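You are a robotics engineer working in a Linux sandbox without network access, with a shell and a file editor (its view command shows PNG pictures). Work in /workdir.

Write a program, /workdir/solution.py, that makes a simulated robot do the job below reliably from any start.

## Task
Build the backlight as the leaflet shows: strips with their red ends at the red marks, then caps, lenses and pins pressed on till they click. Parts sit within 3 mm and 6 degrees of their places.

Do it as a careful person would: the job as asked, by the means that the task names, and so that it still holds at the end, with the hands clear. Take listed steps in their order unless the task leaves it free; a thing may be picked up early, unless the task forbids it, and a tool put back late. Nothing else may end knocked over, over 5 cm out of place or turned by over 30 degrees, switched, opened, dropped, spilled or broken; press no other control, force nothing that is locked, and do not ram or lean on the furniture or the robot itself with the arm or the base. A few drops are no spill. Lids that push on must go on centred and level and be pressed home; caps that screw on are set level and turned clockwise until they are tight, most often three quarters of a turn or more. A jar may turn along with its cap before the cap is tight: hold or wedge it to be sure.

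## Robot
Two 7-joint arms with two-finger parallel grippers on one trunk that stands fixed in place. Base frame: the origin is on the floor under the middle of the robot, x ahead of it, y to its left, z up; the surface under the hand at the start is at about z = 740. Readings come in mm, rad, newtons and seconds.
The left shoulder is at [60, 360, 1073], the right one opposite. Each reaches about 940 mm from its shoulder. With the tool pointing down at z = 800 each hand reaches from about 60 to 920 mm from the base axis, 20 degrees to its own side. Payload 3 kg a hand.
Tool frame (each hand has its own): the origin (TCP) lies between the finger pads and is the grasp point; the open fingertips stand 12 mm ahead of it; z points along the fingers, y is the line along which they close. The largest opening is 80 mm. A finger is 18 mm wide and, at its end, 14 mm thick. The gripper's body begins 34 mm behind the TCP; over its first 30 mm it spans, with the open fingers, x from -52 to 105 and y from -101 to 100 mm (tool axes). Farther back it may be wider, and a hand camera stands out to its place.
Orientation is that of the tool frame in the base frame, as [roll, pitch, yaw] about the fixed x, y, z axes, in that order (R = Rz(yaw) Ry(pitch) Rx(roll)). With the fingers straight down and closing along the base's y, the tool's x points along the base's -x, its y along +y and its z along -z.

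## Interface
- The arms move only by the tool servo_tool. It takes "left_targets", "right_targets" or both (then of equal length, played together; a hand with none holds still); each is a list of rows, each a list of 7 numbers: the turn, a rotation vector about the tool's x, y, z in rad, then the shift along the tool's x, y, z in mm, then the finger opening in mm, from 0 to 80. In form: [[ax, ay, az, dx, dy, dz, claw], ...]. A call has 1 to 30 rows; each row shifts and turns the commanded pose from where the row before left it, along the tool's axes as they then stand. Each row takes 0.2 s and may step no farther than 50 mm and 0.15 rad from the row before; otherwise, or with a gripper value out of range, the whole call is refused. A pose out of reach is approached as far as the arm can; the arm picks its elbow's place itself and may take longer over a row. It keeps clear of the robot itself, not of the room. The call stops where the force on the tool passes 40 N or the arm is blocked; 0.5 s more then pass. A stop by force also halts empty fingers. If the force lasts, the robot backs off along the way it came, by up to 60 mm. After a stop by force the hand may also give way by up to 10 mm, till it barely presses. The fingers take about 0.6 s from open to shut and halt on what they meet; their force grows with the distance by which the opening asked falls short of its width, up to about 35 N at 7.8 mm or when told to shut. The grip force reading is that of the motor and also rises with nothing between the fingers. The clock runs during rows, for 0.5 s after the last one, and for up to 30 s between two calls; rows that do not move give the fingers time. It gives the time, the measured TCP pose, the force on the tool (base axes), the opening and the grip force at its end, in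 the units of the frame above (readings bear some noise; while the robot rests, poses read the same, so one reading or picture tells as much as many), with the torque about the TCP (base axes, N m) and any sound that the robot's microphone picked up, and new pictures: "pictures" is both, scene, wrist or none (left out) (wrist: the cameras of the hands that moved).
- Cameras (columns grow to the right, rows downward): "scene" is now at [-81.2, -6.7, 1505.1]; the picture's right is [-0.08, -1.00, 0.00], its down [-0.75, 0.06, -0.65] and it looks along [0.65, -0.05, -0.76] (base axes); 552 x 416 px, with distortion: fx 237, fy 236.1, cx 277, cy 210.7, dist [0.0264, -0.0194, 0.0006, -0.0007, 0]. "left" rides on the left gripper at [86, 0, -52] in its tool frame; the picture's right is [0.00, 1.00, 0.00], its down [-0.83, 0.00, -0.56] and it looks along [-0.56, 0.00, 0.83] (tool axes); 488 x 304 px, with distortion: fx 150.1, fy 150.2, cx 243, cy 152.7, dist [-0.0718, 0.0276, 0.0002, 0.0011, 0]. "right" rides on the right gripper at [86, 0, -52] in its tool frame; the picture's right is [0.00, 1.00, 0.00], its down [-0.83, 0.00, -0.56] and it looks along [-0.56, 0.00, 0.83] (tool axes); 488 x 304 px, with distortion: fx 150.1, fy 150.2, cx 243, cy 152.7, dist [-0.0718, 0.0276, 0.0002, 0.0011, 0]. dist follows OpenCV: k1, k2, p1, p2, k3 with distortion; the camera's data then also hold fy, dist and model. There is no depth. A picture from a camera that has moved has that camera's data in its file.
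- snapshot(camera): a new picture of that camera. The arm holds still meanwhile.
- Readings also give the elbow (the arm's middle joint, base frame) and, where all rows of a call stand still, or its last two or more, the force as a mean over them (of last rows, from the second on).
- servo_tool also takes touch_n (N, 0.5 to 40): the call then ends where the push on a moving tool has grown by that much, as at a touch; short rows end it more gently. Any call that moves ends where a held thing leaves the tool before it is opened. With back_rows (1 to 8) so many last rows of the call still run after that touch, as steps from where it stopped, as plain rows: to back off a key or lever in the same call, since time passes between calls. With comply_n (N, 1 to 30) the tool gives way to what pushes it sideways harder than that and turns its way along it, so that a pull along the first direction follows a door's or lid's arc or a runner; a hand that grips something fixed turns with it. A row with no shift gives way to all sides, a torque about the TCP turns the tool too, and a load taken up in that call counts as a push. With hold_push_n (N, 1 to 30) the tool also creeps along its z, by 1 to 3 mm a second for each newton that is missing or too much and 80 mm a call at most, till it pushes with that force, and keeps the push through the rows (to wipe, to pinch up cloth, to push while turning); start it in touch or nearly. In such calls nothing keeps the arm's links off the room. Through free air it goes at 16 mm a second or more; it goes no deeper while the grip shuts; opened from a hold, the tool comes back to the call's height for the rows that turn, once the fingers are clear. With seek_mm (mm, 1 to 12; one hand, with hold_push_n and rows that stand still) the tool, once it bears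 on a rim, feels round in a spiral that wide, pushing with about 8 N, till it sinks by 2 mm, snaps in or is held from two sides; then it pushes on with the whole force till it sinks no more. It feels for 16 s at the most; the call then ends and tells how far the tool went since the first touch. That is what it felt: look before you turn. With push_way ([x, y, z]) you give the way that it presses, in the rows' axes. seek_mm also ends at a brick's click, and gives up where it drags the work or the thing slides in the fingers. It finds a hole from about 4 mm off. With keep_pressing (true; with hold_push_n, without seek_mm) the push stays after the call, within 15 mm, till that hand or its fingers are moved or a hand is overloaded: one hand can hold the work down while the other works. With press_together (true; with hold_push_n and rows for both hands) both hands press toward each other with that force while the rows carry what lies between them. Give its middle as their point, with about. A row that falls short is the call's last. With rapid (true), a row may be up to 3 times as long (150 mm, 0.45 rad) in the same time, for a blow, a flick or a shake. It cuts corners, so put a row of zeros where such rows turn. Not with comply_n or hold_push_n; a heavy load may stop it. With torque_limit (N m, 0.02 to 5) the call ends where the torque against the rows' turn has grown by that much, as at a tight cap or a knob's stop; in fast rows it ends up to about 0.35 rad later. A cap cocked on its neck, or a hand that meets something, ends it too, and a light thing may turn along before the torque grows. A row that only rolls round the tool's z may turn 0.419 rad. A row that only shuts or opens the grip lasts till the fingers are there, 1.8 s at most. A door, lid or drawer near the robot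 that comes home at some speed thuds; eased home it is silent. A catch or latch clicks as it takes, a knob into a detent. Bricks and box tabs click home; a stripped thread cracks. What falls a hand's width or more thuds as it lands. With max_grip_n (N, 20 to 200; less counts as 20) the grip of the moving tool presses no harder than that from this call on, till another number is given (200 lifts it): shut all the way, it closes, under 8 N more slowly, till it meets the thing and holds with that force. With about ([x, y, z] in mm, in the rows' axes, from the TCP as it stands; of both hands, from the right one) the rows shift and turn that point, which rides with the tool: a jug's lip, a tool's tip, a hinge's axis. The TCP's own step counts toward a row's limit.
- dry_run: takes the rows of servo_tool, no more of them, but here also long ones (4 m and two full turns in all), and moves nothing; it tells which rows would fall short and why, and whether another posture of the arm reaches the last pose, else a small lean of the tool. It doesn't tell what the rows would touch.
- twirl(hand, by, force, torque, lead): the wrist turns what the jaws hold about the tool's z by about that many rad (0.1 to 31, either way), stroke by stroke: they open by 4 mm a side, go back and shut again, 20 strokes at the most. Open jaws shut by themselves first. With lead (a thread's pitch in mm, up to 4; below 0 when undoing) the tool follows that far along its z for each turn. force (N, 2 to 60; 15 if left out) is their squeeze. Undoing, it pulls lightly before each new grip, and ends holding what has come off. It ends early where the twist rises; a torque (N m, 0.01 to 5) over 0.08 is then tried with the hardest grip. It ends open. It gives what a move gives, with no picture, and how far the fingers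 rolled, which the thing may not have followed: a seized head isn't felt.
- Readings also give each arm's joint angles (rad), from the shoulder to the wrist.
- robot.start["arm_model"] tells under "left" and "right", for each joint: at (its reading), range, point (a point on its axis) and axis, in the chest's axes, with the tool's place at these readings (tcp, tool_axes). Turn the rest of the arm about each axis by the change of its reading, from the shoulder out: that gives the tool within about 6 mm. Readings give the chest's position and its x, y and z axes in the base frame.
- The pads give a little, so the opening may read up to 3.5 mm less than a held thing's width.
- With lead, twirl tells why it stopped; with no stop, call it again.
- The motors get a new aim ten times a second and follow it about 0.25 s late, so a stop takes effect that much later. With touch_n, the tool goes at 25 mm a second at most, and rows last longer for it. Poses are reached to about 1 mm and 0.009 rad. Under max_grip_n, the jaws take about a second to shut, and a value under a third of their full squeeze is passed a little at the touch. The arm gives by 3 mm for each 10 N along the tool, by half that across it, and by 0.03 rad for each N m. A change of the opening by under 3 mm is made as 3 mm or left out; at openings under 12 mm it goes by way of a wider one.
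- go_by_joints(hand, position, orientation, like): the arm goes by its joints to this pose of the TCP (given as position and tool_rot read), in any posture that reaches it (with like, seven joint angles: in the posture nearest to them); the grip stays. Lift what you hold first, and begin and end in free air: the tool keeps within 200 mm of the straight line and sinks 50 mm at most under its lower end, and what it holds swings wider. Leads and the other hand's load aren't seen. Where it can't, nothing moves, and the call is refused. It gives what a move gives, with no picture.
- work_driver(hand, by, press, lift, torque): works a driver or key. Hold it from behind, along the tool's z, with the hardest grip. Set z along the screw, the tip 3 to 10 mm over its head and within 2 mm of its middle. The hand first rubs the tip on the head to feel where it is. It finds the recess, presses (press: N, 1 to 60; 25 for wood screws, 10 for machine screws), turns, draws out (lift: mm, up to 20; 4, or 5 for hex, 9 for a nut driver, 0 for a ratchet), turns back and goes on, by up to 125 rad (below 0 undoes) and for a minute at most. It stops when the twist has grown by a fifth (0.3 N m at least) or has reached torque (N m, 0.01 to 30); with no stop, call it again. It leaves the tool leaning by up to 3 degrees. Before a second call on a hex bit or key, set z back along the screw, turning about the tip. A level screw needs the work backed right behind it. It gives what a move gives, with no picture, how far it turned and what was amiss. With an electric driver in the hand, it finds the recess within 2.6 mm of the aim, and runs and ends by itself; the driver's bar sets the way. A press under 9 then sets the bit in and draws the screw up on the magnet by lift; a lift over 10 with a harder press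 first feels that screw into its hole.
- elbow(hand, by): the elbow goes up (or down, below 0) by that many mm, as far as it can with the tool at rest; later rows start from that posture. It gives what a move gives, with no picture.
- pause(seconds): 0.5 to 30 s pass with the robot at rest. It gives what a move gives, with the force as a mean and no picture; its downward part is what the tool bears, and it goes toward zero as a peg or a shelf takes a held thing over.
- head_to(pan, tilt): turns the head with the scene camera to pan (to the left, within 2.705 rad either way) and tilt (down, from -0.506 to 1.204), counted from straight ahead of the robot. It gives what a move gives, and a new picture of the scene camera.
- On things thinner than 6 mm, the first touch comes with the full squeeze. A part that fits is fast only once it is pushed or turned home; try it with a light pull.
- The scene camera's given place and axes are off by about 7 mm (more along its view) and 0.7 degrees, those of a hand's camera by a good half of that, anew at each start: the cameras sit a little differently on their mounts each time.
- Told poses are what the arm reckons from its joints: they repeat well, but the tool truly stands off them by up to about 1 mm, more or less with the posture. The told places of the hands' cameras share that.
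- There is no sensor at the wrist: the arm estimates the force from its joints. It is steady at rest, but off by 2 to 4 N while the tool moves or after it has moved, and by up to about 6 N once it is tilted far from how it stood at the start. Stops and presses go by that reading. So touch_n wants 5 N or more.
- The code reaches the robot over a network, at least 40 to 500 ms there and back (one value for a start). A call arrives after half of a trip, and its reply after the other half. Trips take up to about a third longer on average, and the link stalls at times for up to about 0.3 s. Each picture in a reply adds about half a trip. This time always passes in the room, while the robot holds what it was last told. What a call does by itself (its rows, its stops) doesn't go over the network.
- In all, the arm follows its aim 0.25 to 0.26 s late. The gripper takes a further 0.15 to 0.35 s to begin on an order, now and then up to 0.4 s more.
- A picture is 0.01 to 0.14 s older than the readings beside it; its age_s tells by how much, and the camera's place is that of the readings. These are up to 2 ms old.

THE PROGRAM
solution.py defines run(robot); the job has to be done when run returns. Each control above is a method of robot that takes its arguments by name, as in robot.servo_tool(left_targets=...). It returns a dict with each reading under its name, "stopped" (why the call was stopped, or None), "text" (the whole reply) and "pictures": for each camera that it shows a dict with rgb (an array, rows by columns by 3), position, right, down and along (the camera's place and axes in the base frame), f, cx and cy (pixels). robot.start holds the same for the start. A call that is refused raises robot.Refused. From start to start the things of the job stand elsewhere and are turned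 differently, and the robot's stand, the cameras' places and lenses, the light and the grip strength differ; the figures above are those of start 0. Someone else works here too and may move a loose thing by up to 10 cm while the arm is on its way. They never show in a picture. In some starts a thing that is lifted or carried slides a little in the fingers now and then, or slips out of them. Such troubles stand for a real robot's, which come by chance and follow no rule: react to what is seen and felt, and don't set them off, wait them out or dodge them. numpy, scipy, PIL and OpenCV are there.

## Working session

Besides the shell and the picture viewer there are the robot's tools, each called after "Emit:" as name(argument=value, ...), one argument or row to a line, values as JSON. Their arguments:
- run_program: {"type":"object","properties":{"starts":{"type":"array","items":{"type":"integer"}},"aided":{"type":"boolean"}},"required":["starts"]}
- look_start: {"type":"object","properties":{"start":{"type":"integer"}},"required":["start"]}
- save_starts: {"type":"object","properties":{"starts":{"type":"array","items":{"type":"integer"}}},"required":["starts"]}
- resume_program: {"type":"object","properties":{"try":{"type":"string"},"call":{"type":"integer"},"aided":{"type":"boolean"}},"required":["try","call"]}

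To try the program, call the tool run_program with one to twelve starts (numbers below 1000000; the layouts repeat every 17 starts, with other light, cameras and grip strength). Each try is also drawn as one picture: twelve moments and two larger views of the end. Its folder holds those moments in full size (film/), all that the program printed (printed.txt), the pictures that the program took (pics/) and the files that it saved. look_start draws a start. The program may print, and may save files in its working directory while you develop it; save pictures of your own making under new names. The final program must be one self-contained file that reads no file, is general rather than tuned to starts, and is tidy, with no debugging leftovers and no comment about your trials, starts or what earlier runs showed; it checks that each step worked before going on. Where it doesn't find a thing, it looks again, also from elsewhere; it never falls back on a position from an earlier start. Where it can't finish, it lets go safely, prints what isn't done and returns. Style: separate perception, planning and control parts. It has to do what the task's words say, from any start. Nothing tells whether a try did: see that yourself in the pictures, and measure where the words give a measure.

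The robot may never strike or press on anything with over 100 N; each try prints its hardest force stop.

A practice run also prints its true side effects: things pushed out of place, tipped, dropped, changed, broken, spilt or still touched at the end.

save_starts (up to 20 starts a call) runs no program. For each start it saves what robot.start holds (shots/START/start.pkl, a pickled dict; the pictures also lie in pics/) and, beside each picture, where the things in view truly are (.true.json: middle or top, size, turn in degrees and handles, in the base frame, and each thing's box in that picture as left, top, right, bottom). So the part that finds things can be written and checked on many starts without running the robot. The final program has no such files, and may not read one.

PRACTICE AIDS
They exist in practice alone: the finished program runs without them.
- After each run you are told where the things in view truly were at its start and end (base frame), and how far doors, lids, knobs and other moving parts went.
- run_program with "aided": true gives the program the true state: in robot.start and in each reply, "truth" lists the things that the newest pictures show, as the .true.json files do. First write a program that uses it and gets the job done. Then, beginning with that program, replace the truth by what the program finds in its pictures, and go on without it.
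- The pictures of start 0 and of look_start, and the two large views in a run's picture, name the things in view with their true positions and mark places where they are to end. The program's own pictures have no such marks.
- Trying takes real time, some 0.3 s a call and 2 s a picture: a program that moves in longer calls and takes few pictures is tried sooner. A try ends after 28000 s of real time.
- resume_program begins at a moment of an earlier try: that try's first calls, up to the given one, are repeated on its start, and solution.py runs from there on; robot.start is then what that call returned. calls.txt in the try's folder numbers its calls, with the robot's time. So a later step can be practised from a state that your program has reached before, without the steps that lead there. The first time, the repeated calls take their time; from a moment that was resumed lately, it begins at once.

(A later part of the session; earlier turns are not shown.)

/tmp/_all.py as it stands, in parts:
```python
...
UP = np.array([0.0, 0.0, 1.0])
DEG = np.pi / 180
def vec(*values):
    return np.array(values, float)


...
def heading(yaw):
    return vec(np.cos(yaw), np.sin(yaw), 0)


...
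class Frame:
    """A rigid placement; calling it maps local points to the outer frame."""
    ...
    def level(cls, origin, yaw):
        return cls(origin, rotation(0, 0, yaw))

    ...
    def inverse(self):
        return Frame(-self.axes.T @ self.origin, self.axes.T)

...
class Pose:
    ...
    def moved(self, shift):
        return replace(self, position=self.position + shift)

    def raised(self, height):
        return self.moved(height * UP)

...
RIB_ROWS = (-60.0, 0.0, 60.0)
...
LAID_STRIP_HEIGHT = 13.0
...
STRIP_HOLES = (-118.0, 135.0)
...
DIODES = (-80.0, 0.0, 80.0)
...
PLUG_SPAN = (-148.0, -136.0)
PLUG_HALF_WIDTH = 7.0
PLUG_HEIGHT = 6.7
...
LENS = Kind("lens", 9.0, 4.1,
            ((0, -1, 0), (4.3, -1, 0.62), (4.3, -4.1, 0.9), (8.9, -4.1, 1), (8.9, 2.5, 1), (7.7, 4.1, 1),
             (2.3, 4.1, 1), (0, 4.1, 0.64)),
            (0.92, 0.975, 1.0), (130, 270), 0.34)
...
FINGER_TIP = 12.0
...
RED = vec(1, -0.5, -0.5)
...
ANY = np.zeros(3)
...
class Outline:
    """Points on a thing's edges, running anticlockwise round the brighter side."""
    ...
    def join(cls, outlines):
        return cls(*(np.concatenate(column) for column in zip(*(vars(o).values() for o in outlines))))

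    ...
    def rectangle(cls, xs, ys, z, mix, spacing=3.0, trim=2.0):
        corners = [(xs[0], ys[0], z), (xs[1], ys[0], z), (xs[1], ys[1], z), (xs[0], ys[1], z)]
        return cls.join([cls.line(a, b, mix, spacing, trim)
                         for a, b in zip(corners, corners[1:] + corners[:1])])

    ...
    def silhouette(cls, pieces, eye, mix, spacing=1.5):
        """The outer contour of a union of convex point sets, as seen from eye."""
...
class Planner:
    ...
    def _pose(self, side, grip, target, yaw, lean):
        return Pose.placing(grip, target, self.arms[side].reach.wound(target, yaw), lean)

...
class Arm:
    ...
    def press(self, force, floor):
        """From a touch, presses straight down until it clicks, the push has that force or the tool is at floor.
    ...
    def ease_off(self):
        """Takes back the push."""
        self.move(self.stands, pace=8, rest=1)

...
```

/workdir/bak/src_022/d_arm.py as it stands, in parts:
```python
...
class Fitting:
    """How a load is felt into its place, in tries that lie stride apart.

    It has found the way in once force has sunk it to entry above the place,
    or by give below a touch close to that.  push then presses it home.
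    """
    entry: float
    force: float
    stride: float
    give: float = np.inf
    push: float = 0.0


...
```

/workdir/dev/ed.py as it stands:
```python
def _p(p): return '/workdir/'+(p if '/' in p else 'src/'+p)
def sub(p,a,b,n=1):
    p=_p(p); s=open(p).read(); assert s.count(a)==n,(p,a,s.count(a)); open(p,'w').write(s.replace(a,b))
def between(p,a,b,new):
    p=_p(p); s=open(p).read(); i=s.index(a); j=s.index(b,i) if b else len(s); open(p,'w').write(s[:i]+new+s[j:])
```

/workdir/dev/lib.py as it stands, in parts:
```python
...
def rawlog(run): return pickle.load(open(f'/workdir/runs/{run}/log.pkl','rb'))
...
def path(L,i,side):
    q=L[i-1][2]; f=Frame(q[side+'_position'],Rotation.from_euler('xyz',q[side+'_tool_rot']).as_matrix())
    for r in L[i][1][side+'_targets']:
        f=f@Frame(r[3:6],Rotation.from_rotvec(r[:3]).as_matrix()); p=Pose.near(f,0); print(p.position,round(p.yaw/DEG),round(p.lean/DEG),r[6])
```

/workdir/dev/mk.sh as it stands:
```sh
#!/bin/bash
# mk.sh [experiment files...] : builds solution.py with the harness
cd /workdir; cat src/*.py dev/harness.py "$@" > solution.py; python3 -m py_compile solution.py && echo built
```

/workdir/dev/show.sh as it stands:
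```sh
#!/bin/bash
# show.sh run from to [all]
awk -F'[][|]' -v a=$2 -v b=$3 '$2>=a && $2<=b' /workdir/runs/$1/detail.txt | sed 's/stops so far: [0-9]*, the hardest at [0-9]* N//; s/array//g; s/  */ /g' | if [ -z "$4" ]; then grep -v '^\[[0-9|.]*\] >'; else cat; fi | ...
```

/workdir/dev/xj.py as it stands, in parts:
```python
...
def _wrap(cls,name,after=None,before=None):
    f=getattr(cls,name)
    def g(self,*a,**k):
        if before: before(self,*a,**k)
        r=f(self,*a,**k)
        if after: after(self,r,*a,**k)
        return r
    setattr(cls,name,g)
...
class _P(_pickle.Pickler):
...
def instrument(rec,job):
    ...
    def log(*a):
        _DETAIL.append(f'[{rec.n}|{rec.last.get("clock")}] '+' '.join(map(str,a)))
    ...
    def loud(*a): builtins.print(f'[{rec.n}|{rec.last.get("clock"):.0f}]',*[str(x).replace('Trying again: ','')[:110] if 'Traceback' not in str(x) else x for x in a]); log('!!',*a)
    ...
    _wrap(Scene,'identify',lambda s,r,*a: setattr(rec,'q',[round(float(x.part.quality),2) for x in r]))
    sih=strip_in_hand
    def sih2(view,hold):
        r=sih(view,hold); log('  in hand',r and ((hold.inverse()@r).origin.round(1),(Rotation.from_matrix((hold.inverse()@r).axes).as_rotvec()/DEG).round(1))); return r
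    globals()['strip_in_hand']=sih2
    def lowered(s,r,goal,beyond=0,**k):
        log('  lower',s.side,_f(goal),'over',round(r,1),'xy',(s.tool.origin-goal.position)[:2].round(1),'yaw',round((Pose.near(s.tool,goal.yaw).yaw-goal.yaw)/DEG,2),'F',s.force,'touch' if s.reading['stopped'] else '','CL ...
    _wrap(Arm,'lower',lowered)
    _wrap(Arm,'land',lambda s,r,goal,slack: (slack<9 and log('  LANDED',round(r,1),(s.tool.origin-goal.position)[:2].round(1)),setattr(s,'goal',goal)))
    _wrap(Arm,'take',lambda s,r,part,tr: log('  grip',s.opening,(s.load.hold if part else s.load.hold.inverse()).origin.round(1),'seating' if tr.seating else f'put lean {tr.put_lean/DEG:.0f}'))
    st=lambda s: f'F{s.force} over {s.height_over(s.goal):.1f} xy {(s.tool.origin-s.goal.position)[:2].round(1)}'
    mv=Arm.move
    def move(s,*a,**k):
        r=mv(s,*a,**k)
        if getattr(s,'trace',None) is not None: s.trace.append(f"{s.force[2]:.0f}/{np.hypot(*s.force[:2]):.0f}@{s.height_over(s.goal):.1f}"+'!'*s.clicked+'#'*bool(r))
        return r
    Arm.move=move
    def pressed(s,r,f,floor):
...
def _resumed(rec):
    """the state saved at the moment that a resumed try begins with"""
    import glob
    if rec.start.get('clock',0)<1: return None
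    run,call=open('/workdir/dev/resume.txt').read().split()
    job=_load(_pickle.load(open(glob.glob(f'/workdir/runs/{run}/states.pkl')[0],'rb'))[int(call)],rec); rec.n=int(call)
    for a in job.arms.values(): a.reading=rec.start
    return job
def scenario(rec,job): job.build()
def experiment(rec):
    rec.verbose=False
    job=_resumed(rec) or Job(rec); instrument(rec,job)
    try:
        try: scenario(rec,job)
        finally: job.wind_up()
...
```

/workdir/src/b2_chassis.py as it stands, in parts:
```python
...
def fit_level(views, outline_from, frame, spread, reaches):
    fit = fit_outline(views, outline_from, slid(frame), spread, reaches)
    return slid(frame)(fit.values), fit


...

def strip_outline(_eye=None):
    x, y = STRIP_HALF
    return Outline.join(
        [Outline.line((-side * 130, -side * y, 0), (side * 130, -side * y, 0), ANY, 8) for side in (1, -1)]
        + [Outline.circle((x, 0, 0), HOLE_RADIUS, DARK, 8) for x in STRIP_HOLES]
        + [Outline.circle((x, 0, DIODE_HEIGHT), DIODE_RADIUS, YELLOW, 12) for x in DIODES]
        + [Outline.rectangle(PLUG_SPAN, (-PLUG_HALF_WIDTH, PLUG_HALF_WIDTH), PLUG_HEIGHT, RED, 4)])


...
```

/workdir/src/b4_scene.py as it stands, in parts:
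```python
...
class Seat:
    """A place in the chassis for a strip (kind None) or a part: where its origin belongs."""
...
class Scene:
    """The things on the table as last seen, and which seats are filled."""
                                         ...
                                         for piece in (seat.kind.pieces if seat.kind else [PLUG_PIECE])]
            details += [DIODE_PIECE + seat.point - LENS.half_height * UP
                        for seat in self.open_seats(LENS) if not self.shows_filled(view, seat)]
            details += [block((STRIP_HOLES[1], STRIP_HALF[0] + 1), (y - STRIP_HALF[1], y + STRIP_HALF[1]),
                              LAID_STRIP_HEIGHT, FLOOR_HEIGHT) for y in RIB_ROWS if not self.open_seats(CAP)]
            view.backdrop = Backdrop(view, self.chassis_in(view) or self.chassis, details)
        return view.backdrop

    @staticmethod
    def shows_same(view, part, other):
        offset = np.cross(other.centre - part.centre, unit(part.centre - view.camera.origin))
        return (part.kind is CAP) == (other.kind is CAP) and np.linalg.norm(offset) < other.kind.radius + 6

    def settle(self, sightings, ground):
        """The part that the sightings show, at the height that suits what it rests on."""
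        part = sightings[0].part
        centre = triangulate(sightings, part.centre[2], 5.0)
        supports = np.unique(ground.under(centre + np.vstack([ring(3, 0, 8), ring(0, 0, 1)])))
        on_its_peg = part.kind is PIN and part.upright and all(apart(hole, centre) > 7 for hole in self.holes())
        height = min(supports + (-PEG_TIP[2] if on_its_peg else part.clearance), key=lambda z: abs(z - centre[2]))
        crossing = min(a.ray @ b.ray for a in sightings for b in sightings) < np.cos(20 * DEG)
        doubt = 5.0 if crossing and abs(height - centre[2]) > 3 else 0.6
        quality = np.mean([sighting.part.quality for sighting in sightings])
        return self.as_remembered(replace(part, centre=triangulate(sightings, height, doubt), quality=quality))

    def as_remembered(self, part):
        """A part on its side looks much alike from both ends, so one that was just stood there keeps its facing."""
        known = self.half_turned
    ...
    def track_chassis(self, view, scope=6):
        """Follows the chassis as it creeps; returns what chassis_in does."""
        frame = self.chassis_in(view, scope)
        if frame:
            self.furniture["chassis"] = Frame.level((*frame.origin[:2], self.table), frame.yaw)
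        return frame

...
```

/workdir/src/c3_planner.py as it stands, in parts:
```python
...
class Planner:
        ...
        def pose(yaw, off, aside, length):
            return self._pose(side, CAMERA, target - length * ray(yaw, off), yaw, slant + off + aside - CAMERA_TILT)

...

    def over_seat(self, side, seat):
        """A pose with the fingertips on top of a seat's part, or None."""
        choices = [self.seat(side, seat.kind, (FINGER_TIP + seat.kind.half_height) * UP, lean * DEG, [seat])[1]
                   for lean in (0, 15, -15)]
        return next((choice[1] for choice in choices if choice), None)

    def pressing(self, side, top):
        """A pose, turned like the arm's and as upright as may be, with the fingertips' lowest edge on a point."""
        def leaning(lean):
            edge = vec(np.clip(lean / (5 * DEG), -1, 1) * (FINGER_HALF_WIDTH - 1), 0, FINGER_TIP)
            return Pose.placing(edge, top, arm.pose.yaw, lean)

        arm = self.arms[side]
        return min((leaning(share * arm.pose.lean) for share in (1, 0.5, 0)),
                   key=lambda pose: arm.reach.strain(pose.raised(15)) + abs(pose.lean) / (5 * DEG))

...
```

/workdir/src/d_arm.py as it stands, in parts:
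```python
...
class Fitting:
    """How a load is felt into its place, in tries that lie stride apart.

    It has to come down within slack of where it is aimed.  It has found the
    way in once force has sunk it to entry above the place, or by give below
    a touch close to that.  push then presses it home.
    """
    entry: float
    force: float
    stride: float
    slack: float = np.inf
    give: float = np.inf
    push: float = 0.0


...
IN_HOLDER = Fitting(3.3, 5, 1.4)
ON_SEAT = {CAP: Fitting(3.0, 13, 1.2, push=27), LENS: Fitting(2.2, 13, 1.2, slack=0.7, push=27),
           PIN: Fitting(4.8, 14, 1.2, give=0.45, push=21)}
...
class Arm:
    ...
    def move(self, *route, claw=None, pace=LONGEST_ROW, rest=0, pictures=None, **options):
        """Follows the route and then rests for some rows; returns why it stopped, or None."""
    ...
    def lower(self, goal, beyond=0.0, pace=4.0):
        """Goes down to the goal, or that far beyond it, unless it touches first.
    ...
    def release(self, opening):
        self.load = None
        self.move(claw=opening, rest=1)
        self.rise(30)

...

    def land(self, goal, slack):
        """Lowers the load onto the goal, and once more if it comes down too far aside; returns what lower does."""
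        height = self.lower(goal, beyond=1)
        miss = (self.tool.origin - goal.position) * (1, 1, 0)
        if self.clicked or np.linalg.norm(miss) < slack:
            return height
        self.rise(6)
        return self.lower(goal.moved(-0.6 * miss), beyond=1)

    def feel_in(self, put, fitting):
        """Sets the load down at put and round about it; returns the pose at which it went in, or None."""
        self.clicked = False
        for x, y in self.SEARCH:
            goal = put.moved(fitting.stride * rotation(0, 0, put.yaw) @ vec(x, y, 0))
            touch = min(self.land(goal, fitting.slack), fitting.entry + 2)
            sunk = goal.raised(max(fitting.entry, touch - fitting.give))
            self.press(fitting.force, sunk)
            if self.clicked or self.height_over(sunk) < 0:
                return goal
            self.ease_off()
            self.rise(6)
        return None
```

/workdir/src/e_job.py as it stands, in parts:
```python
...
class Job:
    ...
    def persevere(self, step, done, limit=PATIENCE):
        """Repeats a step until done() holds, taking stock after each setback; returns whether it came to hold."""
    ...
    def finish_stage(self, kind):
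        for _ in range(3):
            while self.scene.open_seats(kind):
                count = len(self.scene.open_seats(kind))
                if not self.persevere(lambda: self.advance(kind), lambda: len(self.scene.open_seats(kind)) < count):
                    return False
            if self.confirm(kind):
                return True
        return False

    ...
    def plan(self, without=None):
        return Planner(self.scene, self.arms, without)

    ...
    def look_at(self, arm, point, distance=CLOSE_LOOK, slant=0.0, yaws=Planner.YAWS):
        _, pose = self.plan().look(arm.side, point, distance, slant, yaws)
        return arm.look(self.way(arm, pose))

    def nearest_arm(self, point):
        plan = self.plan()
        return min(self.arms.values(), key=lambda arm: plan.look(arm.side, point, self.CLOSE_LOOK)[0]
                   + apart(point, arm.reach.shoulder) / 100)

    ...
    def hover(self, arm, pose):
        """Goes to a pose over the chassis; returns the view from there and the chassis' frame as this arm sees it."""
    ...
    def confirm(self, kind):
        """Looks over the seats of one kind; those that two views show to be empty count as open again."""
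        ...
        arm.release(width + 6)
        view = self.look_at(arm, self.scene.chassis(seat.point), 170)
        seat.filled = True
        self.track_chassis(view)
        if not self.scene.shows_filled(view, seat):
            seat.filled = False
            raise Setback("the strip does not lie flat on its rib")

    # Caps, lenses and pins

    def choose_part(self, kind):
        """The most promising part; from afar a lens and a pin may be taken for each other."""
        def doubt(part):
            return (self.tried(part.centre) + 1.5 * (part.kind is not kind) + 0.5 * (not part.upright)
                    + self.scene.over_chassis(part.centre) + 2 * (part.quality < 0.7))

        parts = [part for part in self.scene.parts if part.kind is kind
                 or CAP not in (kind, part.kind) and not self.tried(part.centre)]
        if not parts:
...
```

```bash
cd /workdir; python3 - <<'E'
import sys; sys.path.insert(0,'/workdir/dev')
from ed import *
# take the second landing out again
sub('d_arm.py','''    It has to come down within slack of where it is aimed.  It has found the
    way in once force has sunk it to entry above the place, or by give below
    a touch close to that.  push then presses it home.
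''','''    It has found the way in once force has sunk it to entry above the place,
    or by give below a touch close to that.  push then presses it home.
''')
sub('d_arm.py','    slack: float = np.inf\n','')
sub('d_arm.py','slack=0.7, ','')
between('d_arm.py','    def land(self','    def feel_in','')
sub('d_arm.py','self.land(goal, fitting.slack)','self.lower(goal, beyond=1)')
sub('d_arm.py','''    def feel_in(self''','''    def draw_along(self, grip, shift):
        """From above, takes hold of something fixed at the pose grip, shifts it and lets go."""
        opening = self.claw
        if self.lower(grip) < 2:
            self.move(claw=0, rest=2)
            self.move(self.pose.moved(shift), pace=1, rest=2)
        self.release(opening)

    def feel_in(self''')
sub('b4_scene.py','''    @staticmethod
    def locate(''','''    @staticmethod
    def strip_shift(view, chassis, seat):
        """How far lengthwise a view shows a strip with its lenses to be off its seat, or None if it can't tell."""
        def features(eye):
            return Outline.join([plug_outline()] + [Outline.silhouette([LENS.drum + (x, 0, LENS.half_height)], eye, ANY)
                                                    for x in DIODES])

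        _, fit = fit_level([view], features, chassis @ Frame(seat.point), (3, 1, 0.3, 0.002), (5, 4, 3, 2))
        return fit.values[0] if fit.support > 0.5 and fit.count > 25 else None

    @staticmethod
    def locate(''')
sub('b2_chassis.py','''def strip_outline(_eye=None):''','''def plug_outline(spacing=2.0):
    return Outline.rectangle(PLUG_SPAN, (-PLUG_HALF_WIDTH, PLUG_HALF_WIDTH), PLUG_HEIGHT, RED, spacing)


def strip_outline(_eye=None):''')
sub('b2_chassis.py','''        + [Outline.rectangle(PLUG_SPAN, (-PLUG_HALF_WIDTH, PLUG_HALF_WIDTH), PLUG_HEIGHT, RED, 4)])''','''        + [plug_outline(4)])''')
between('c3_planner.py','    def over_seat(','    def pressing(','''    def over_seat(self, side, seat, bite=0.0):
        """A pose with the fingertips on top of a seat's part, or that far down its sides, or None."""
        grip = (FINGER_TIP + seat.kind.half_height - bite) * UP
        choices = [self.seat(side, seat.kind, grip, lean * DEG, [seat])[1] for lean in (0, 15, -15)]
        return next((choice[1] for choice in choices if choice), None)

''')
sub('e_job.py','''                    return False
            if self.confirm(kind):''','''                    return False
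            if kind is LENS:
                self.centre_strips()
            if self.confirm(kind):''')
sub('e_job.py','''    # Caps, lenses and pins

''','''    def centre_strips(self):
        """A lens may push its strip lengthwise as it is set on; such a strip is drawn back."""
        unchecked = [seat for seat in self.scene.seats if seat.kind is None]

        def check():
            point = self.scene.chassis(unchecked[0].point * 0.5 - (30, 0, 0))
            view = self.look_at(self.nearest_arm(point), point, 200)
            chassis = self.track_chassis(view)
            shifts = {seat: self.scene.strip_shift(view, chassis, seat) for seat in unchecked}
            for seat, shift in shifts.items():
                if shift is not None and abs(shift) < 1.6:
                    unchecked.remove(seat)
                elif shift is not None:
                    self.draw_back(seat, shift)

        if not self.persevere(check, lambda: not unchecked, 1):
            print("Not seen to lie true lengthwise: " + ", ".join(map(str, unchecked)))

    def draw_back(self, seat, shift):
        """Shifts a strip along its rib by its middle lens."""
        lens = Seat(LENS, seat.point + (shift, 0, LENS.half_height))
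        arm = self.nearest_arm(self.scene.chassis(lens.point))
        grip = self.plan().over_seat(arm.side, lens, bite=5)
        expected = self.scene.chassis(lens.point)
        _, chassis = self.hover(arm, grip and grip.raised(self.HOVER))
        arm.move(claw=2 * LENS.radius + 8)
        arm.draw_along(grip.moved(chassis(lens.point) - expected), -shift * heading(chassis.yaw))

    # Caps, lenses and pins

''')
s=open('/workdir/dev/xj.py').read()
i=s.index("    _wrap(Arm,'land'"); j=s.index('\n',i)+1
s=s[:i]+"""    ss=Scene.strip_shift
    def ss2(view,ch,seat):
        r=ss(view,ch,seat); log('  SHIFT',seat,r and round(r,1)); return r
    Scene.strip_shift=staticmethod(ss2)
    _wrap(Job,'draw_back',lambda s,r,seat,shift: loud('DRAWN BACK',seat,round(shift,1)))
"""+s[j:]
s=s.replace("    for a in job.arms.values(): a.reading=rec.start\n","    for a in job.arms.values(): a.reading=rec.start\n    vars(job.scene).setdefault('half_turned',None)\n")
open('/workdir/dev/xj.py','w').write(s)
open('/workdir/dev/xs.py','w').write('''
def scenario(rec,job):
    rec.verbose=True
    job.centre_strips(); print(job.confirm(LENS))
    job.wind_up=lambda: None
''')
E
echo "021_start78 328" > dev/resume.txt; dev/mk.sh dev/xj.py dev/xs.py; awk 'length>120' src/*.py; sed -n 326,331p runs/021_start78/calls.txt | cut -c1-150
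```

```text
built
326 610.8 s servo_tool
327 613.6 s servo_tool
328 615.8 s servo_tool
329 619.0 s servo_tool
330 622.6 s servo_tool
331 628.1 s servo_tool
```

Emit:
resume_program(
  try="021_start78",
  call=328,
  aided=true,
)

```text
start 78: the program ran to its end; ended at 664 s after 26 calls; force stops 0; side effects: none; picture: runs/027_start78/film.png
truly, at the start (base frame, mm): backlight chassis middle [654.0, 39.0, 750.0], turned -27.0 degrees; diode strip middle [694.0, -176.0, 762.0], turned -1.0 degrees; diode strip middle [693.0, -226.0, 762.0], turned -1.0 degrees; diode strip middle [691.0, -276.0, 762.0], turned -1.0 degrees; retaining cap middle [694.0, -368.0, 745.0], turned 104.0 degrees; retaining cap middle [708.0, -432.0, 745.0], turned -139.0 degrees; diode lens middle [639.0, 487.0, 744.0], turned 137.0 degrees; diode lens middle [759.0, 346.0, 756.0], turned 160.0 degrees; diode lens middle [775.0, 272.0, 756.0], turned -89.0 degrees; diode lens middle [747.0, 473.0, 744.0], turned 90.0 degrees; diode lens middle [728.0, 313.0, 756.0], turned -89.0 degrees; diode lens middle [729.0, 271.0, 756.0], turned -89.0 degrees; diode lens middle [664.0, 400.0, 744.0], turned -175.0 degrees; diode lens middle [633.0, 343.0, 756.0], turned 168.0 degrees; diode lens middle [683.0, 271.0, 756.0], turned -89.0 degrees; support pin middle [659.0, 438.0, 746.0], turned 110.0 degrees
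truly, at the end (base frame, mm): backlight chassis middle [660.0, 31.0, 750.0], turned -26.0 degrees; diode strip middle [687.0, 84.0, 755.0], turned -26.0 degrees; diode strip middle [660.0, 31.0, 755.0], turned -26.0 degrees; diode strip middle [632.0, -22.0, 755.0], turned -26.0 degrees; retaining cap middle [782.0, -28.0, 759.0], turned -98.0 degrees; retaining cap middle [756.0, -82.0, 759.0], turned 103.0 degrees; retaining cap middle [528.0, 28.0, 759.0], turned -52.0 degrees; retaining cap middle [580.0, 136.0, 759.0], turned 91.0 degrees; retaining cap middle [554.0, 82.0, 759.0], turned 159.0 degrees; retaining cap middle [808.0, 26.0, 759.0], turned 147.0 degrees; diode lens middle [588.0, 65.0, 757.0], turned 48.0 degrees; diode lens middle [704.0, -56.0, 757.0], turned 161.0 degrees; diode lens middle [660.0, 31.0, 757.0], turned -163.0 degrees; diode lens middle [560.0, 13.0, 757.0], turned 16.0 degrees; diode lens middle [732.0, -4.0, 757.0], turned -148.0 degrees; diode lens middle [759.0, 50.0, 757.0], turned -88.0 degrees
[336|630] DRAWN BACK strip at (0, -60) -2.8
[344|644] DRAWN BACK strip at (0, -60) -3.0
[352|658] DRAWN BACK strip at (0, -60) -2.7
[352|658] Not seen to lie true lengthwise: strip at (0, -60)
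[354|664] True
[354|664] wall 137 calls 354
```

```bash
cd /workdir; W=200 dev/show.sh 027_start78 328 354 all
```

```text
[329|617.8] > L6 [562.5, -5.4, 865.8] F[-1.1, -1.9, -0.3] op0.0/31.8 {'pictures': 'wrist'} 
[329|617.8] chassis (([654.1, 37.3, 739.6]), -26.64)
[329|617.8] SHIFT strip at (0, -60) -2.8
[329|617.8] SHIFT strip at (0, 0) -0.3
[329|617.8] SHIFT strip at (0, 60) 0.2
[330|621.0] > L11 [625.3, -14.7, 790.2] F[-1.7, -1.3, -0.3] op0.0/31.9 {'pictures': 'wrist'} 
[330|621.0] chassis (([655.4, 36.2, 740.7]), -26.48)
[331|622.4] > L1 [625.3, -14.7, 790.3] F[-1.7, -1.3, -0.3] op25.9/0.1 
[332|624.4] > L7 [626.3, -16.5, 769.7] F[-1.3, -2.7, 0.6] op25.9/0.0 {'touch_n': 6} 
[332|624.4] lower left (626,-16,768.9 y-195 l0) over 0.8 xy [ 0.1 -0.2] yaw -0.07 F [-1.3 -2.7 0.6] CLICK
[333|625.7] > L2 [626.4, -16.2, 769.7] F[-0.9, -2.0, 0.6] op16.1/41.1 
[334|627.3] > L5 [628.1, -17.5, 769.5] F[-4.1, -1.6, 0.2] op16.1/40.8 
[335|628.2] > L1 [628.2, -17.5, 769.6] F[-1.8, -2.3, -0.3] op26.2/0.0 
[336|629.8] > L5 [628.8, -18.0, 799.4] F[-0.8, -0.4, 1.0] op26.2/0.1 
[336|629.8] !! DRAWN BACK strip at (0, -60) -2.8
[337|632.5] > L10 [562.8, -7.7, 866.5] F[-1.5, -2.2, 0.6] op26.2/0.1 {'pictures': 'wrist'} 
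[337|632.5] chassis (([655.5, 34.7, 739.9]), -26.34)
[337|632.5] SHIFT strip at (0, -60) -3.0
[338|635.6] > L11 [626.3, -17.6, 789.8] F[-1.9, -1.5, -0.1] op26.2/0.0 {'pictures': 'wrist'} 
[338|635.6] chassis (([655.3, 34.8, 740.1]), -26.49)
[339|636.8] > L1 [626.3, -17.6, 789.9] F[-2.0, -1.5, -0.1] op26.2/0.1 
[340|638.8] > L7 [625.3, -17.7, 768.4] F[-0.9, -1.2, -0.3] op26.2/0.1 {'touch_n': 6} 
[340|638.8] lower left (626,-18,768.3 y-195 l0) over 0.1 xy [-0.6 -0.1] yaw -0.13 F [-0.9 -1.2 -0.3] CLICK
[341|640.1] > L2 [625.4, -17.7, 768.4] F[-1.0, -0.5, 0.0] op16.1/40.6 
[342|641.7] > L5 [628.3, -19.0, 768.4] F[-3.0, -1.2, 0.2] op16.1/40.8 
[343|642.8] > L1 [628.4, -19.0, 768.5] F[-1.3, -0.9, 0.3] op26.2/0.2 
[344|644.4] > L5 [628.3, -19.0, 798.4] F[-2.2, -1.0, 0.8] op26.2/0.1 
[344|644.4] !! DRAWN BACK strip at (0, -60) -3.0
[345|647.1] > L10 [562.6, -9.3, 866.5] F[-1.3, -2.1, -0.3] op26.2/0.1 {'pictures': 'wrist'} 
[345|647.1] chassis (([658. , 32.7, 739.5]), -26.09)
[345|647.1] SHIFT strip at (0, -60) -2.7
[346|650.2] > L11 [628.6, -20.1, 791.0] F[-1.6, -0.8, 0.2] op26.2/0.0 {'pictures': 'wrist'} 
[346|650.2] chassis (([658.1, 32.4, 740.3]), -26.18)
[347|651.0] > L1 [628.7, -20.1, 791.1] F[-1.6, -0.8, 0.2] op26.2/0.1 
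[348|653.0] > L7 [629.5, -20.3, 768.0] F[-1.6, -1.8, 0.1] op26.2/0.1 {'touch_n': 6} 
[348|653.0] lower left (629,-20,768.5 y-195 l0) over -0.5 xy [ 0.3 -0.1] yaw 0.22 F [-1.6 -1.8 0.1] CLICK
[349|654.4] > L2 [629.6, -20.2, 768.1] F[-1.2, -1.3, 0.1] op16.1/40.3 
[350|655.9] > L5 [631.6, -21.3, 768.1] F[-4.2, -0.6, 0.5] op16.1/40.5 
[351|656.9] > L1 [631.6, -21.3, 768.1] F[-1.8, -1.7, -0.3] op26.2/0.1 
[352|658.4] > L5 [632.2, -21.3, 797.8] F[-1.1, -3.0, 0.2] op26.2/0.0 
[352|658.4] !! DRAWN BACK strip at (0, -60) -2.7
[352|658.4] !! Not seen to lie true lengthwise: strip at (0, -60)
[353|661.4] > L11 [535.0, 4.2, 876.9] F[-1.8, -1.7, -0.9] op26.2/0.0 {'pictures': 'wrist'} 
[353|661.4] chassis (([659.7, 31. , 739.8]), -25.81)
[354|663.6] > L7 [678.1, -0.3, 877.0] F[-1.3, -1.6, -0.2] op26.2/0.1 {'pictures': 'wrist'} 
[354|663.6] chassis (([659.3, 31.1, 740.3]), -25.8)
[354|663.6] !! True
```

```bash
cd /workdir; cat > /tmp/t.py <<'E'
import sys; sys.path.insert(0,'/workdir/dev')
from lib import *
for run,a,b,row in (('021_start78',231,241,-60),('026_start131',268,280,-60),('020_start68',202,212,0),('026_start110',254,262,-60)):
    L=rawlog(run); print(run)
    for i in range(a,b):
        n,k,q=L[i]; T=q.get('truth') or []
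        ch=[t for t in T if 'chassis' in t['name']]
        if not ch: continue
        c=Frame.level(np.array(ch[0]['centre'])*(1,1,0),ch[0]['yaw']*DEG).inverse()
        tool=np.array(q['left_position'])
        le=min([t for t in T if 'lens' in t['name']],key=lambda t:np.linalg.norm(t['centre']-tool))
        st=min([t for t in T if 'strip' in t['name']],key=lambda t:abs(c(t['centre'])[1]-row))
        print(i,'ch',ch[0]['centre'][:2],'tool',c(tool).round(1),'lens',c(le['centre']).round(1),'t',le.get('tilt'),'strip',c(st['centre']).round(1),st.get('tilt'),'F',q['left_contact_force'],q['left_opening'],q.get('heard') or '',len(k.get('left_targets',[])),q['clock'])
E
python3 /tmp/t.py | tr -s ' '
```

```text
021_start78
231 ch [654.0, 38.0] tool [-158.6 261.2 765.9] lens [-157.2 262.2 756. ] t 0 strip [ 0. -59.5 755. ] 0 F [-1.5, -1.7, 0.5] 29.7 8 444.4
232 ch [654.0, 38.0] tool [-158.6 261.2 765.9] lens [-157.2 262.2 756. ] t 0 strip [ 0. -59.5 755. ] 0 F [-1.5, -1.8, 0.7] 16.4 2 445.6
233 ch [654.0, 38.0] tool [ -0.6 -59.6 789.5] lens [ 0.5 -60.4 780. ] t 0 strip [ 0. -59.5 755. ] 0 F [-0.7, -1.9, -0.2] 16.4 13 448.8
234 ch [656.0, 36.0] tool [ -4.4 -58.2 768. ] lens [ -3.7 -58.6 759. ] t 4 strip [ -2.8 -58.1 755. ] 0 F [0.6, -1.9, 0.3] 16.4 8 451.0
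235 ch [656.0, 36.0] tool [ -4.2 -58. 767.4] lens [ -2.8 -58.1 758. ] t 4 strip [ -2.8 -58.1 755. ] 0 F [-0.6, -1.0, 3.4] 16.4 1 451.8
236 ch [656.0, 36.0] tool [ -4.2 -58.2 767.1] lens [ -2.4 -59. 758. ] t 4 strip [ -2.8 -58.1 755. ] 0 F [-0.4, -0.9, 5.5] 16.4 1 452.5
237 ch [656.0, 36.0] tool [ -4.2 -58.2 766.9] lens [ -2.4 -59. 758. ] t 4 strip [ -2.8 -58.1 755. ] 0 F [-1.0, -1.1, 9.2] 16.4 1 453.3
238 ch [656.0, 36.0] tool [ -3.9 -58.2 766.4] lens [ -2.4 -59. 757. ] t 4 strip [ -2.8 -58.1 755. ] 0 F [-2.0, -0.3, 12.8] 16.4 1 454.0
239 ch [656.0, 36.0] tool [ -4.1 -58.2 766.1] lens [ -2.8 -58.1 757. ] t 1 strip [ -2.8 -58.1 755. ] 0 F [-2.4, 0.9, 14.6] 16.4 snap 1 454.8
240 ch [656.0, 37.0] tool [ -4.6 -58.8 766.3] lens [ -3.3 -59.5 757. ] t 1 strip [ -3.3 -59.5 755. ] 0 F [-2.2, -1.7, 1.2] 16.4 3 455.9
026_start131
268 ch [584.0, -2.0] tool [ 60.2 367.1 765.5] lens [ 59.6 367.4 756. ] t 0 strip [ 0.6 -60.1 755. ] 0 F [2.4, -1.0, 1.2] 30.4 7 585.5
269 ch [584.0, -2.0] tool [ 60.1 367.5 765.8] lens [ 60.6 367.8 756. ] t 0 strip [ 0.6 -60.1 755. ] 0 F [2.4, -0.3, 1.2] 16.7 2 587.1
270 ch [584.0, -2.0] tool [ 80.5 -60.8 788.8] lens [ 81.2 -60.9 779. ] t 1 strip [ 0.6 -60.1 755. ] 0 F [-0.3, -0.9, -2.9] 16.7 19 591.7
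271 ch [587.0, -4.0] tool [ 76.8 -59.4 768. ] lens [ 76.5 -59.3 759. ] t 4 strip [ -2.6 -60.1 755. ] 0 F [1.2, -0.5, -1.4] 16.3 8 594.2
272 ch [587.0, -4.0] tool [ 76.9 -59.3 774. ] lens [ 76.5 -59.3 764. ] t 4 strip [ -2.6 -60.1 755. ] 0 F [-0.5, -0.3, -0.8] 16.3 4 595.8
273 ch [587.0, -4.0] tool [ 77.7 -60. 767.7] lens [ 77.8 -60. 758. ] t 4 strip [ -2.2 -61.1 755. ] 0 F [-0.6, 0.0, 1.7] 16.3 4 597.3
274 ch [587.0, -4.0] tool [ 77.9 -60.1 767.2] lens [ 77.8 -60. 758. ] t 4 strip [ -2.2 -61.1 755. ] 0 F [-1.9, 0.9, 5.4] 16.3 1 598.3
275 ch [587.0, -4.0] tool [ 77.9 -60.2 766.9] lens [ 77.8 -60. 757. ] t 4 strip [ -2.2 -61.1 755. ] 0 F [-1.3, 1.6, 8.8] 16.3 1 599.3
276 ch [587.0, -4.0] tool [ 78. -60.1 766.7] lens [ 77.8 -60. 757. ] t 4 strip [ -2.2 -61.1 755. ] 0 F [-1.8, 0.3, 10.1] 16.3 1 600.2
277 ch [587.0, -4.0] tool [ 77.9 -59.8 766. ] lens [ 77.8 -60. 757. ] t 1 strip [ -2.2 -61.1 755. ] 0 F [-3.8, 1.9, 14.1] 16.3 snap 1 601.2
278 ch [587.0, -4.0] tool [ 77.6 -59.8 765.7] lens [ 77.8 -60. 757. ] t 1 strip [ -2.6 -60.1 755. ] 0 F [-1.0, 0.6, 0.7] 16.3 3 602.5
279 ch [587.0, -4.0] tool [ 77.8 -59.7 766. ] lens [ 77.8 -60. 757. ] t 0 strip [ -2.6 -60.1 755. ] 0 F [-0.4, 0.2, 0.9] 26.6 1 603.9
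020_start68
202 ch [563.0, -33.0] tool [207.2 210.4 766.2] lens [208.3 209.2 756. ] t 0 strip [ 0.7 -1.2 755. ] 0 F [-0.6, 0.5, 0.2] 29.6 8 434.3
203 ch [563.0, -33.0] tool [207. 210.3 766. ] lens [207.6 210.5 756. ] t 0 strip [ 0.7 -1.2 755. ] 0 F [-0.6, 0.5, -0.6] 16.8 2 435.7
204 ch [563.0, -33.0] tool [ 79.8 -0.3 788.8] lens [ 80.4 -0.5 779. ] t 1 strip [ 0.7 -1.2 755. ] 0 F [-1.3, 0.9, 0.2] 16.8 11 438.6
205 ch [561.0, -34.0] tool [ 82.5 0.8 767.7] lens [ 82.9 0.8 758. ] t 1 strip [ 3.2 0.1 755. ] 0 F [-0.4, 1.4, 1.9] 16.8 8 440.9
206 ch [561.0, -34.0] tool [ 82.5 0.8 767.6] lens [ 82.9 0.8 758. ] t 1 strip [ 3.2 0.1 755. ] 0 F [-0.8, 1.5, 5.8] 16.8 1 441.8
207 ch [561.0, -34.0] tool [ 82.8 0.7 767.5] lens [ 82.9 0.8 758. ] t 1 strip [ 3.2 0.1 755. ] 0 F [-3.3, 2.4, 10.1] 16.8 1 442.7
208 ch [561.0, -34.0] tool [ 82.8 0.7 767.4] lens [ 82.9 0.8 758. ] t 1 strip [ 3.2 0.1 755. ] 0 F [-2.9, 3.1, 13.9] 16.8 1 443.5
209 ch [561.0, -34.0] tool [ 82.8 0.7 767.4] lens [ 82.9 0.8 758. ] t 1 strip [ 3.2 0.1 755. ] 0 F [-4.0, 2.2, 17.0] 16.8 1 444.3
210 ch [561.0, -34.0] tool [ 82.8 0.7 767.4] lens [ 82.9 0.8 757. ] t 1 strip [ 3.2 0.1 755. ] 0 F [-1.7, 1.8, 17.5] 16.8 1 445.1
211 ch [561.0, -34.0] tool [ 82.8 0.7 767.2] lens [ 82.9 0.8 757. ] t 2 strip [ 3.2 0.1 755. ] 0 F [-3.1, 2.8, 21.3] 16.8 1 445.9
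026_start110
254 ch [619.0, 18.0] tool [182.7 224.4 766.6] lens [184.1 222.9 756. ] t 0 strip [ 0.6 -59.8 755. ] 0 F [-1.6, 1.8, 0.8] 29.6 7 598.5
255 ch [619.0, 18.0] tool [182.6 224.4 766.5] lens [182.2 223.3 756. ] t 0 strip [ 0.6 -59.8 755. ] 0 F [-1.5, 1.9, 0.8] 16.4 2 600.1
256 ch [619.0, 18.0] tool [ -0.7 -58.9 789.2] lens [ -1.2 -58.5 779. ] t 0 strip [ 0.6 -59.8 755. ] 0 F [-0.9, 0.9, 0.3] 16.4 15 603.9
257 ch [619.0, 18.0] tool [ 1.2 -60.1 769.8] lens [ 0.6 -59.8 759. ] t 1 strip [ 2.6 -60.2 755. ] 0 F [0.0, -0.6, 2.2] 16.4 7 606.4
258 ch [619.0, 18.0] tool [ 1.5 -59.8 775.6] lens [ 0.6 -59.8 765. ] t 1 strip [ 2.6 -60.2 755. ] 0 F [-0.6, 1.4, 1.6] 16.4 4 608.0
259 ch [619.0, 18.0] tool [ -1.3 -59.6 769.7] lens [ -2.3 -59.4 759. ] t 2 strip [ 2.6 -60.2 755. ] 0 F [-2.4, 1.5, 3.1] 16.4 4 609.6
260 ch [619.0, 18.0] tool [ -1.3 -59.6 769.7] lens [ -2.3 -59.4 759. ] t 2 strip [ 2.6 -60.2 755. ] 0 F [-1.8, 0.8, 6.2] 16.4 1 610.5
261 ch [619.0, 18.0] tool [ -1.3 -59.6 769.7] lens [ -2.3 -59.4 759. ] t 2 strip [ 2.6 -60.2 755. ] 0 F [-3.5, 2.1, 10.3] 16.4 1 611.6
```

```bash
cd /workdir; cat > /tmp/t.py <<'E'
import sys; sys.path.insert(0,'/workdir/dev')
from lib import *
for run,a,row in (('021_start78',236,-60),('027_start78',0,-60),('026_start131',280,-60),('020_start68',215,0),('026_start110',262,-60)):
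    L=rawlog(run); res={}
    for i in range(a,len(L)):
        n,k,q=L[i]; T=q.get('truth') or []
        ch=[t for t in T if 'chassis' in t['name']]
        if not ch: continue
        c=Frame.level(np.array(ch[0]['centre'])*(1,1,0),ch[0]['yaw']*DEG)
        fixed=[(np.zeros(2),np.array(ch[0]['centre'][:2]))]; mov=[]
        for t in T:
            p=c.inverse()(t['centre']); nm=t['name'].split()[-1]
            xs={'cap':STRIP_HOLES,'lens':DIODES,'strip':(0,)}.get(nm)
            if not xs: continue
            if abs(p[2]-{'cap':758.7,'lens':757,'strip':755}[nm])>0.8: continue
            for x in xs:
                for y in RIB_ROWS:
                    if np.hypot(p[0]-x,p[1]-y)<5.5:
                        if nm=='cap': fixed.append((np.array([x,y]),np.array(t['centre'][:2])))
                        elif y==row: mov.append((np.array([x,y]),np.array(t['centre'][:2])))
        if len(fixed)<5 or not mov: continue
        f=least_squares(lambda v: np.concatenate([Frame.level((v[0],v[1],0),v[2])([*a,0])[:2]-b for a,b in fixed]),[*c.origin[:2],c.yaw]).x
        F=Frame.level((f[0],f[1],0),f[2]).inverse()
        res[tuple(np.concatenate([b for a,b in fixed+mov]))]=np.mean([F([*b,0])[:2]-a for a,b in mov],0)
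    R=np.array(list(res.values())); print(run,len(R),R.mean(0),R.std(0))
E
python3 /tmp/t.py
```

```text
021_start78 26 [-2.59  0.54] [0.18 0.34]
027_start78 6 [-2.63  0.5 ] [0.09 0.1 ]
026_start131 26 [-2.68 -0.47] [0.26 0.13]
020_start68 42 [2.9  0.06] [0.19 0.24]
026_start110 27 [ 2.73 -0.78] [0.32 0.25]
```

```bash
cd /workdir; cat > dev/xs.py <<'E'

def scenario(rec,job):
    rec.verbose=True; job.wind_up=lambda: None
    seat=job.scene.seats[0]; arm=job.arms['left']
    def measure(tag):
        point=job.scene.chassis(seat.point*0.5-(30,0,0)); view=job.look_at(arm,point,200); ch=job.track_chassis(view)
        s=job.scene.strip_shift(view,ch,seat); print(tag,round(s,1),ch.origin.round(1)); return s
    s=measure('start')
    for push in (15,27):
        lens=Seat(LENS,seat.point+(s,0,LENS.half_height))
        grip=job.plan().over_seat(arm.side,lens,bite=5); expected=job.scene.chassis(lens.point)
        _,ch=job.hover(arm,grip.raised(22)); arm.move(claw=26); grip=grip.moved(ch(lens.point)-expected)
        arm.lower(grip); arm.move(claw=0,rest=2); arm.clicked=False
        arm.press(push,grip.raised(-2))
        for _ in range(5): arm.move(arm.pose.moved(-np.sign(s)*1.5*heading(ch.yaw)),rest=1)
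        arm.ease_off(); arm.release(26)
        s=measure(f'push {push}')
        if abs(s)<1.5: return
    mid=vec((141+71+s)/2,seat.point[1],LAID_STRIP_HEIGHT+LENS.half_height)
    pose=job.plan()._pose('left',10*UP,job.scene.chassis(mid),job.scene.chassis.yaw+np.pi/2,0.0); expected=job.scene.chassis(mid)
    _,ch=job.hover(arm,pose.raised(22)); arm.move(claw=80); pose=pose.moved(ch(mid)-expected)
    arm.lower(pose)
    for c in (74,70,67,64):
        arm.move(claw=c,rest=3)
        if arm.opening<70: break
    arm.release(80); measure('pinch')
E
dev/mk.sh dev/xj.py dev/xs.py
```

```text
built
```

Emit:
resume_program(
  try="021_start78",
  call=328,
  aided=true,
)

```text
start 78: the program ran to its end; ended at 694 s after 51 calls; force stops 1, the hardest at 40 N; side effects: none; picture: runs/028_start78/film.png
truly, at the start (base frame, mm): backlight chassis middle [654.0, 39.0, 750.0], turned -27.0 degrees; diode strip middle [694.0, -176.0, 762.0], turned -1.0 degrees; diode strip middle [693.0, -226.0, 762.0], turned -1.0 degrees; diode strip middle [691.0, -276.0, 762.0], turned -1.0 degrees; retaining cap middle [694.0, -368.0, 745.0], turned 104.0 degrees; retaining cap middle [708.0, -432.0, 745.0], turned -139.0 degrees; diode lens middle [639.0, 487.0, 744.0], turned 137.0 degrees; diode lens middle [759.0, 346.0, 756.0], turned 160.0 degrees; diode lens middle [775.0, 272.0, 756.0], turned -89.0 degrees; diode lens middle [747.0, 473.0, 744.0], turned 90.0 degrees; diode lens middle [728.0, 313.0, 756.0], turned -89.0 degrees; diode lens middle [729.0, 271.0, 756.0], turned -89.0 degrees; diode lens middle [664.0, 400.0, 744.0], turned -175.0 degrees; diode lens middle [633.0, 343.0, 756.0], turned 168.0 degrees; diode lens middle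 [683.0, 271.0, 756.0], turned -89.0 degrees; support pin middle [659.0, 438.0, 746.0], turned 110.0 degrees
truly, at the end (base frame, mm): backlight chassis middle [663.0, 32.0, 750.0], turned -26.0 degrees; diode strip middle [689.0, 86.0, 755.0], turned -26.0 degrees; diode strip middle [663.0, 32.0, 755.0], turned -26.0 degrees; diode strip middle [635.0, -20.0, 755.0], turned -26.0 degrees; retaining cap middle [784.0, -26.0, 759.0], turned -98.0 degrees; retaining cap middle [758.0, -80.0, 759.0], turned 98.0 degrees; retaining cap middle [531.0, 30.0, 759.0], turned -52.0 degrees; retaining cap middle [583.0, 138.0, 759.0], turned 91.0 degrees; retaining cap middle [557.0, 84.0, 759.0], turned 159.0 degrees; retaining cap middle [811.0, 28.0, 759.0], turned 147.0 degrees; diode lens middle [591.0, 67.0, 757.0], turned 48.0 degrees; diode lens middle [707.0, -55.0, 757.0], turned 165.0 degrees; diode lens middle [663.0, 32.0, 757.0], turned -163.0 degrees; diode lens middle [563.0, 15.0, 757.0], turned 16.0 degrees; diode lens middle [735.0, -3.0, 757.0], turned -148.0 degrees; diode lens middle [761.0, 51.0, 757.0], turned -88.0 degrees
[329|618] start -2.7 [654.1  37.3 739.6]
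[346|640] push 15 -2.4 [659.6  32.8 739.5]
[367|665] push 27 -2.7 [664.4  30.  739.6]
[379|694] pinch -2.7 [662.3  32.6 739.7]
[379|694] wall 280 calls 379
```

```bash
cd /workdir; W=170 dev/show.sh 028_start78 353 379 all
```

```text
[353|649.6] > L1 [630.5, -19.9, 768.1] F[-4.3, 1.1, 12.4] op16.1/40.6 
[354|650.4] > L1 [630.5, -19.9, 768.1] F[-6.0, 2.4, 16.4] op16.1/41.4 
[355|651.2] > L1 [630.4, -19.9, 768.1] F[-4.1, 0.8, 19.0] op16.1/40.9 
[356|651.9] > L1 [630.5, -19.9, 768.1] F[-6.1, 1.2, 22.5] op16.1/40.9 
[357|652.7] > L1 [630.4, -19.9, 768.1] F[-5.5, 2.5, 25.9] op16.1/41.7 
[358|653.4] > L1 [630.4, -19.9, 768.1] F[-4.8, 3.3, 29.2] op16.1/41.3 
[358|653.4] PRESS 27 5/4@-0.2 8/3@-0.2 12/4@-0.3 16/6@-0.3 19/4@-0.3 22/6@-0.3 26/6@-0.3 29/6@-0.3 xy [-0.3 -0. ] op 16.1
[359|654.4] > L2 [630.5, -20.0, 768.0] F[-9.9, 4.4, 31.1] op16.1/40.9 
[360|655.6] > L2 [631.5, -20.3, 768.0] F[-3.8, -2.5, 4.0] op16.1/41.3 stopped in row 2 (left hand): the force on the tool passed its limit at 40 N (the readings are from 
[361|656.5] > L2 [632.2, -21.0, 767.8] F[-4.2, -0.7, 5.5] op16.1/40.9 
[362|657.5] > L2 [633.7, -21.4, 767.9] F[-5.3, -0.5, 5.7] op16.1/40.3 
[363|658.5] > L2 [635.4, -22.4, 767.9] F[-4.1, -0.9, 4.9] op16.1/40.5 
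[364|659.4] > L2 [635.4, -22.4, 767.9] F[-4.0, -1.0, 4.7] op16.1/40.8 
[365|661.0] > L1 [635.4, -22.3, 767.8] F[-2.0, -1.8, 0.7] op26.2/0.1 
[366|662.5] > L5 [636.1, -22.3, 797.2] F[-1.7, -1.0, 1.5] op26.2/0.0 
[367|665.4] > L11 [567.6, -11.1, 866.7] F[-1.2, -1.6, 1.4] op26.2/0.0 {'pictures': 'wrist'} 
[367|665.4] chassis (([664.4, 30. , 739.6]), -25.79)
[367|665.4] SHIFT strip at (0, -60) -2.7
[367|665.4] !! push 27 -2.7 [664.4 30. 739.6]
[368|672.1] > L30 [731.4, -70.1, 788.8] F[-0.9, -1.6, -0.3] op26.2/0.1 
[369|672.9] > L1 [731.5, -70.0, 788.9] F[-0.9, -1.6, -0.2] op26.2/0.1 {'pictures': 'wrist'} 
[369|672.9] chassis (([663.8, 29.1, 740.9]), -25.8)
[370|674.5] > L1 [731.4, -70.0, 788.9] F[-0.9, -1.5, -0.2] op80.1/0.0 
[371|676.5] > L7 [732.4, -70.0, 768.2] F[-2.1, -2.2, 0.9] op80.1/0.0 {'touch_n': 6} 
[371|676.5] lower left (732,-71,768.0 y64 l0) over 0.2 xy [0.5 0.5] yaw -0.01 F [-2.1 -2.2 0.9] 
[372|678.0] > L3 [732.6, -70.2, 768.4] F[-0.9, -2.7, 0.8] op74.2/0.2 
[373|679.6] > L3 [732.6, -70.1, 767.7] F[-1.5, -2.2, 0.7] op71.8/6.1 
[374|681.6] > L3 [731.0, -70.1, 768.2] F[-2.7, -3.2, 1.2] op70.7/15.3 
[375|687.6] > L3 [730.9, -68.9, 768.4] F[1.0, -4.5, 1.9] op70.3/25.1 
[376|688.6] > L1 [732.5, -70.6, 767.9] F[-1.1, -2.6, 0.3] op80.1/0.0 
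[377|690.1] > L5 [732.6, -69.9, 798.1] F[-0.2, -1.6, 1.4] op80.1/0.0 
[378|691.4] > elbow L0 [732.7, -70.0, 798.2] F[-0.9, -1.5, 0.5] op80.1/0.0 {'hand': 'left', 'by': 300} left hand out of reach, approached as far as the arm can: row 1
[379|693.8] > L8 [653.8, 67.4, 866.6] F[0.1, -1.5, 1.1] op80.1/0.1 {'pictures': 'wrist'} 
[379|693.8] chassis (([662.3, 32.6, 739.7]), -25.82)
[379|693.8] SHIFT strip at (0, -60) -2.7
[379|693.8] !! pinch -2.7 [662.3 32.6 739.7]
```

```bash
cd /workdir; cp -r src bak/src_028_drawback; cp bak/src_026/*.py src/; python3 - <<'E'
import sys; sys.path.insert(0,'/workdir/dev')
from ed import *
sub('d_arm.py','''    It has to come down within slack of where it is aimed.  It has found the
    way in once force has sunk it to entry above the place, or by give below
    a touch close to that.  push then presses it home.
''','''    It has found the way in once force has sunk it to entry above the place,
    or by give below a touch close to that.  push then presses it home.
''')
sub('d_arm.py','    slack: float = np.inf\n','')
sub('d_arm.py','slack=0.7, ','')
between('d_arm.py','    def land(self','    def feel_in','')
sub('d_arm.py','self.land(goal, fitting.slack)','self.lower(goal, beyond=1)')
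s=open('/workdir/dev/xj.py').read()
i=s.index("    ss=Scene.strip_shift"); j=s.index("    _wrap(Arm,'take'")
open('/workdir/dev/xj.py','w').write(s[:i]+s[j:])
E
cat src/*.py > solution.py; python3 -m py_compile solution.py && echo ok; awk 'length>120' solution.py; diff bak/final_024.py solution.py; python3 -m pyflakes solution.py 2>&1 | head; cp solution.py bak/final_029.py
```

```text
ok
1032c1032,1035
<         shades = albedos[facing] * np.interp(normals[facing] @ turn[2], (-1, 0, 1), lights)
---
>         # The wall of a hollow is shaded even where it faces up.
>         hollow = (normals * points)[facing, :2].sum(1) < 0
>         skyward = np.minimum(normals[facing] @ turn[2], ~hollow)
>         shades = albedos[facing] * np.interp(skyward, (-1, 0, 1), lights)
1164c1167
<         self.bare_table = self.table_edge = None
---
>         self.bare_table = self.table_edge = self.half_turned = None
1339c1342,1350
<         return replace(part, centre=triangulate(sightings, height, doubt), quality=quality)
---
>         return self.as_remembered(replace(part, centre=triangulate(sightings, height, doubt), quality=quality))
> 
>     def as_remembered(self, part):
>         """A part on its side looks much alike from both ends, so one that was just stood there keeps its facing."""
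>         known = self.half_turned
>         if (known and known.kind is part.kind and apart(known.centre, part.centre) < 20
>                 and known.frame.axis @ part.frame.axis < -0.8):
>             return replace(part, yaw=part.yaw + np.pi, tilt=np.pi - part.tilt)
>         return part
2578c2589,2590
<         part = Part.at(part.kind, arm.tool @ arm.load.hold)
---
>         placed = Part.at(part.kind, arm.tool @ arm.load.hold)
>         placed.centre = seen + placed.clearance * UP
2580c2592,2593
<         self.scene.parts.append(replace(part, centre=seen + part.clearance * UP))
---
>         self.scene.parts.append(placed)
>         self.scene.half_turned = placed if part.inverted and not placed.inverted else None
python3.13: No module named pyflakes
```

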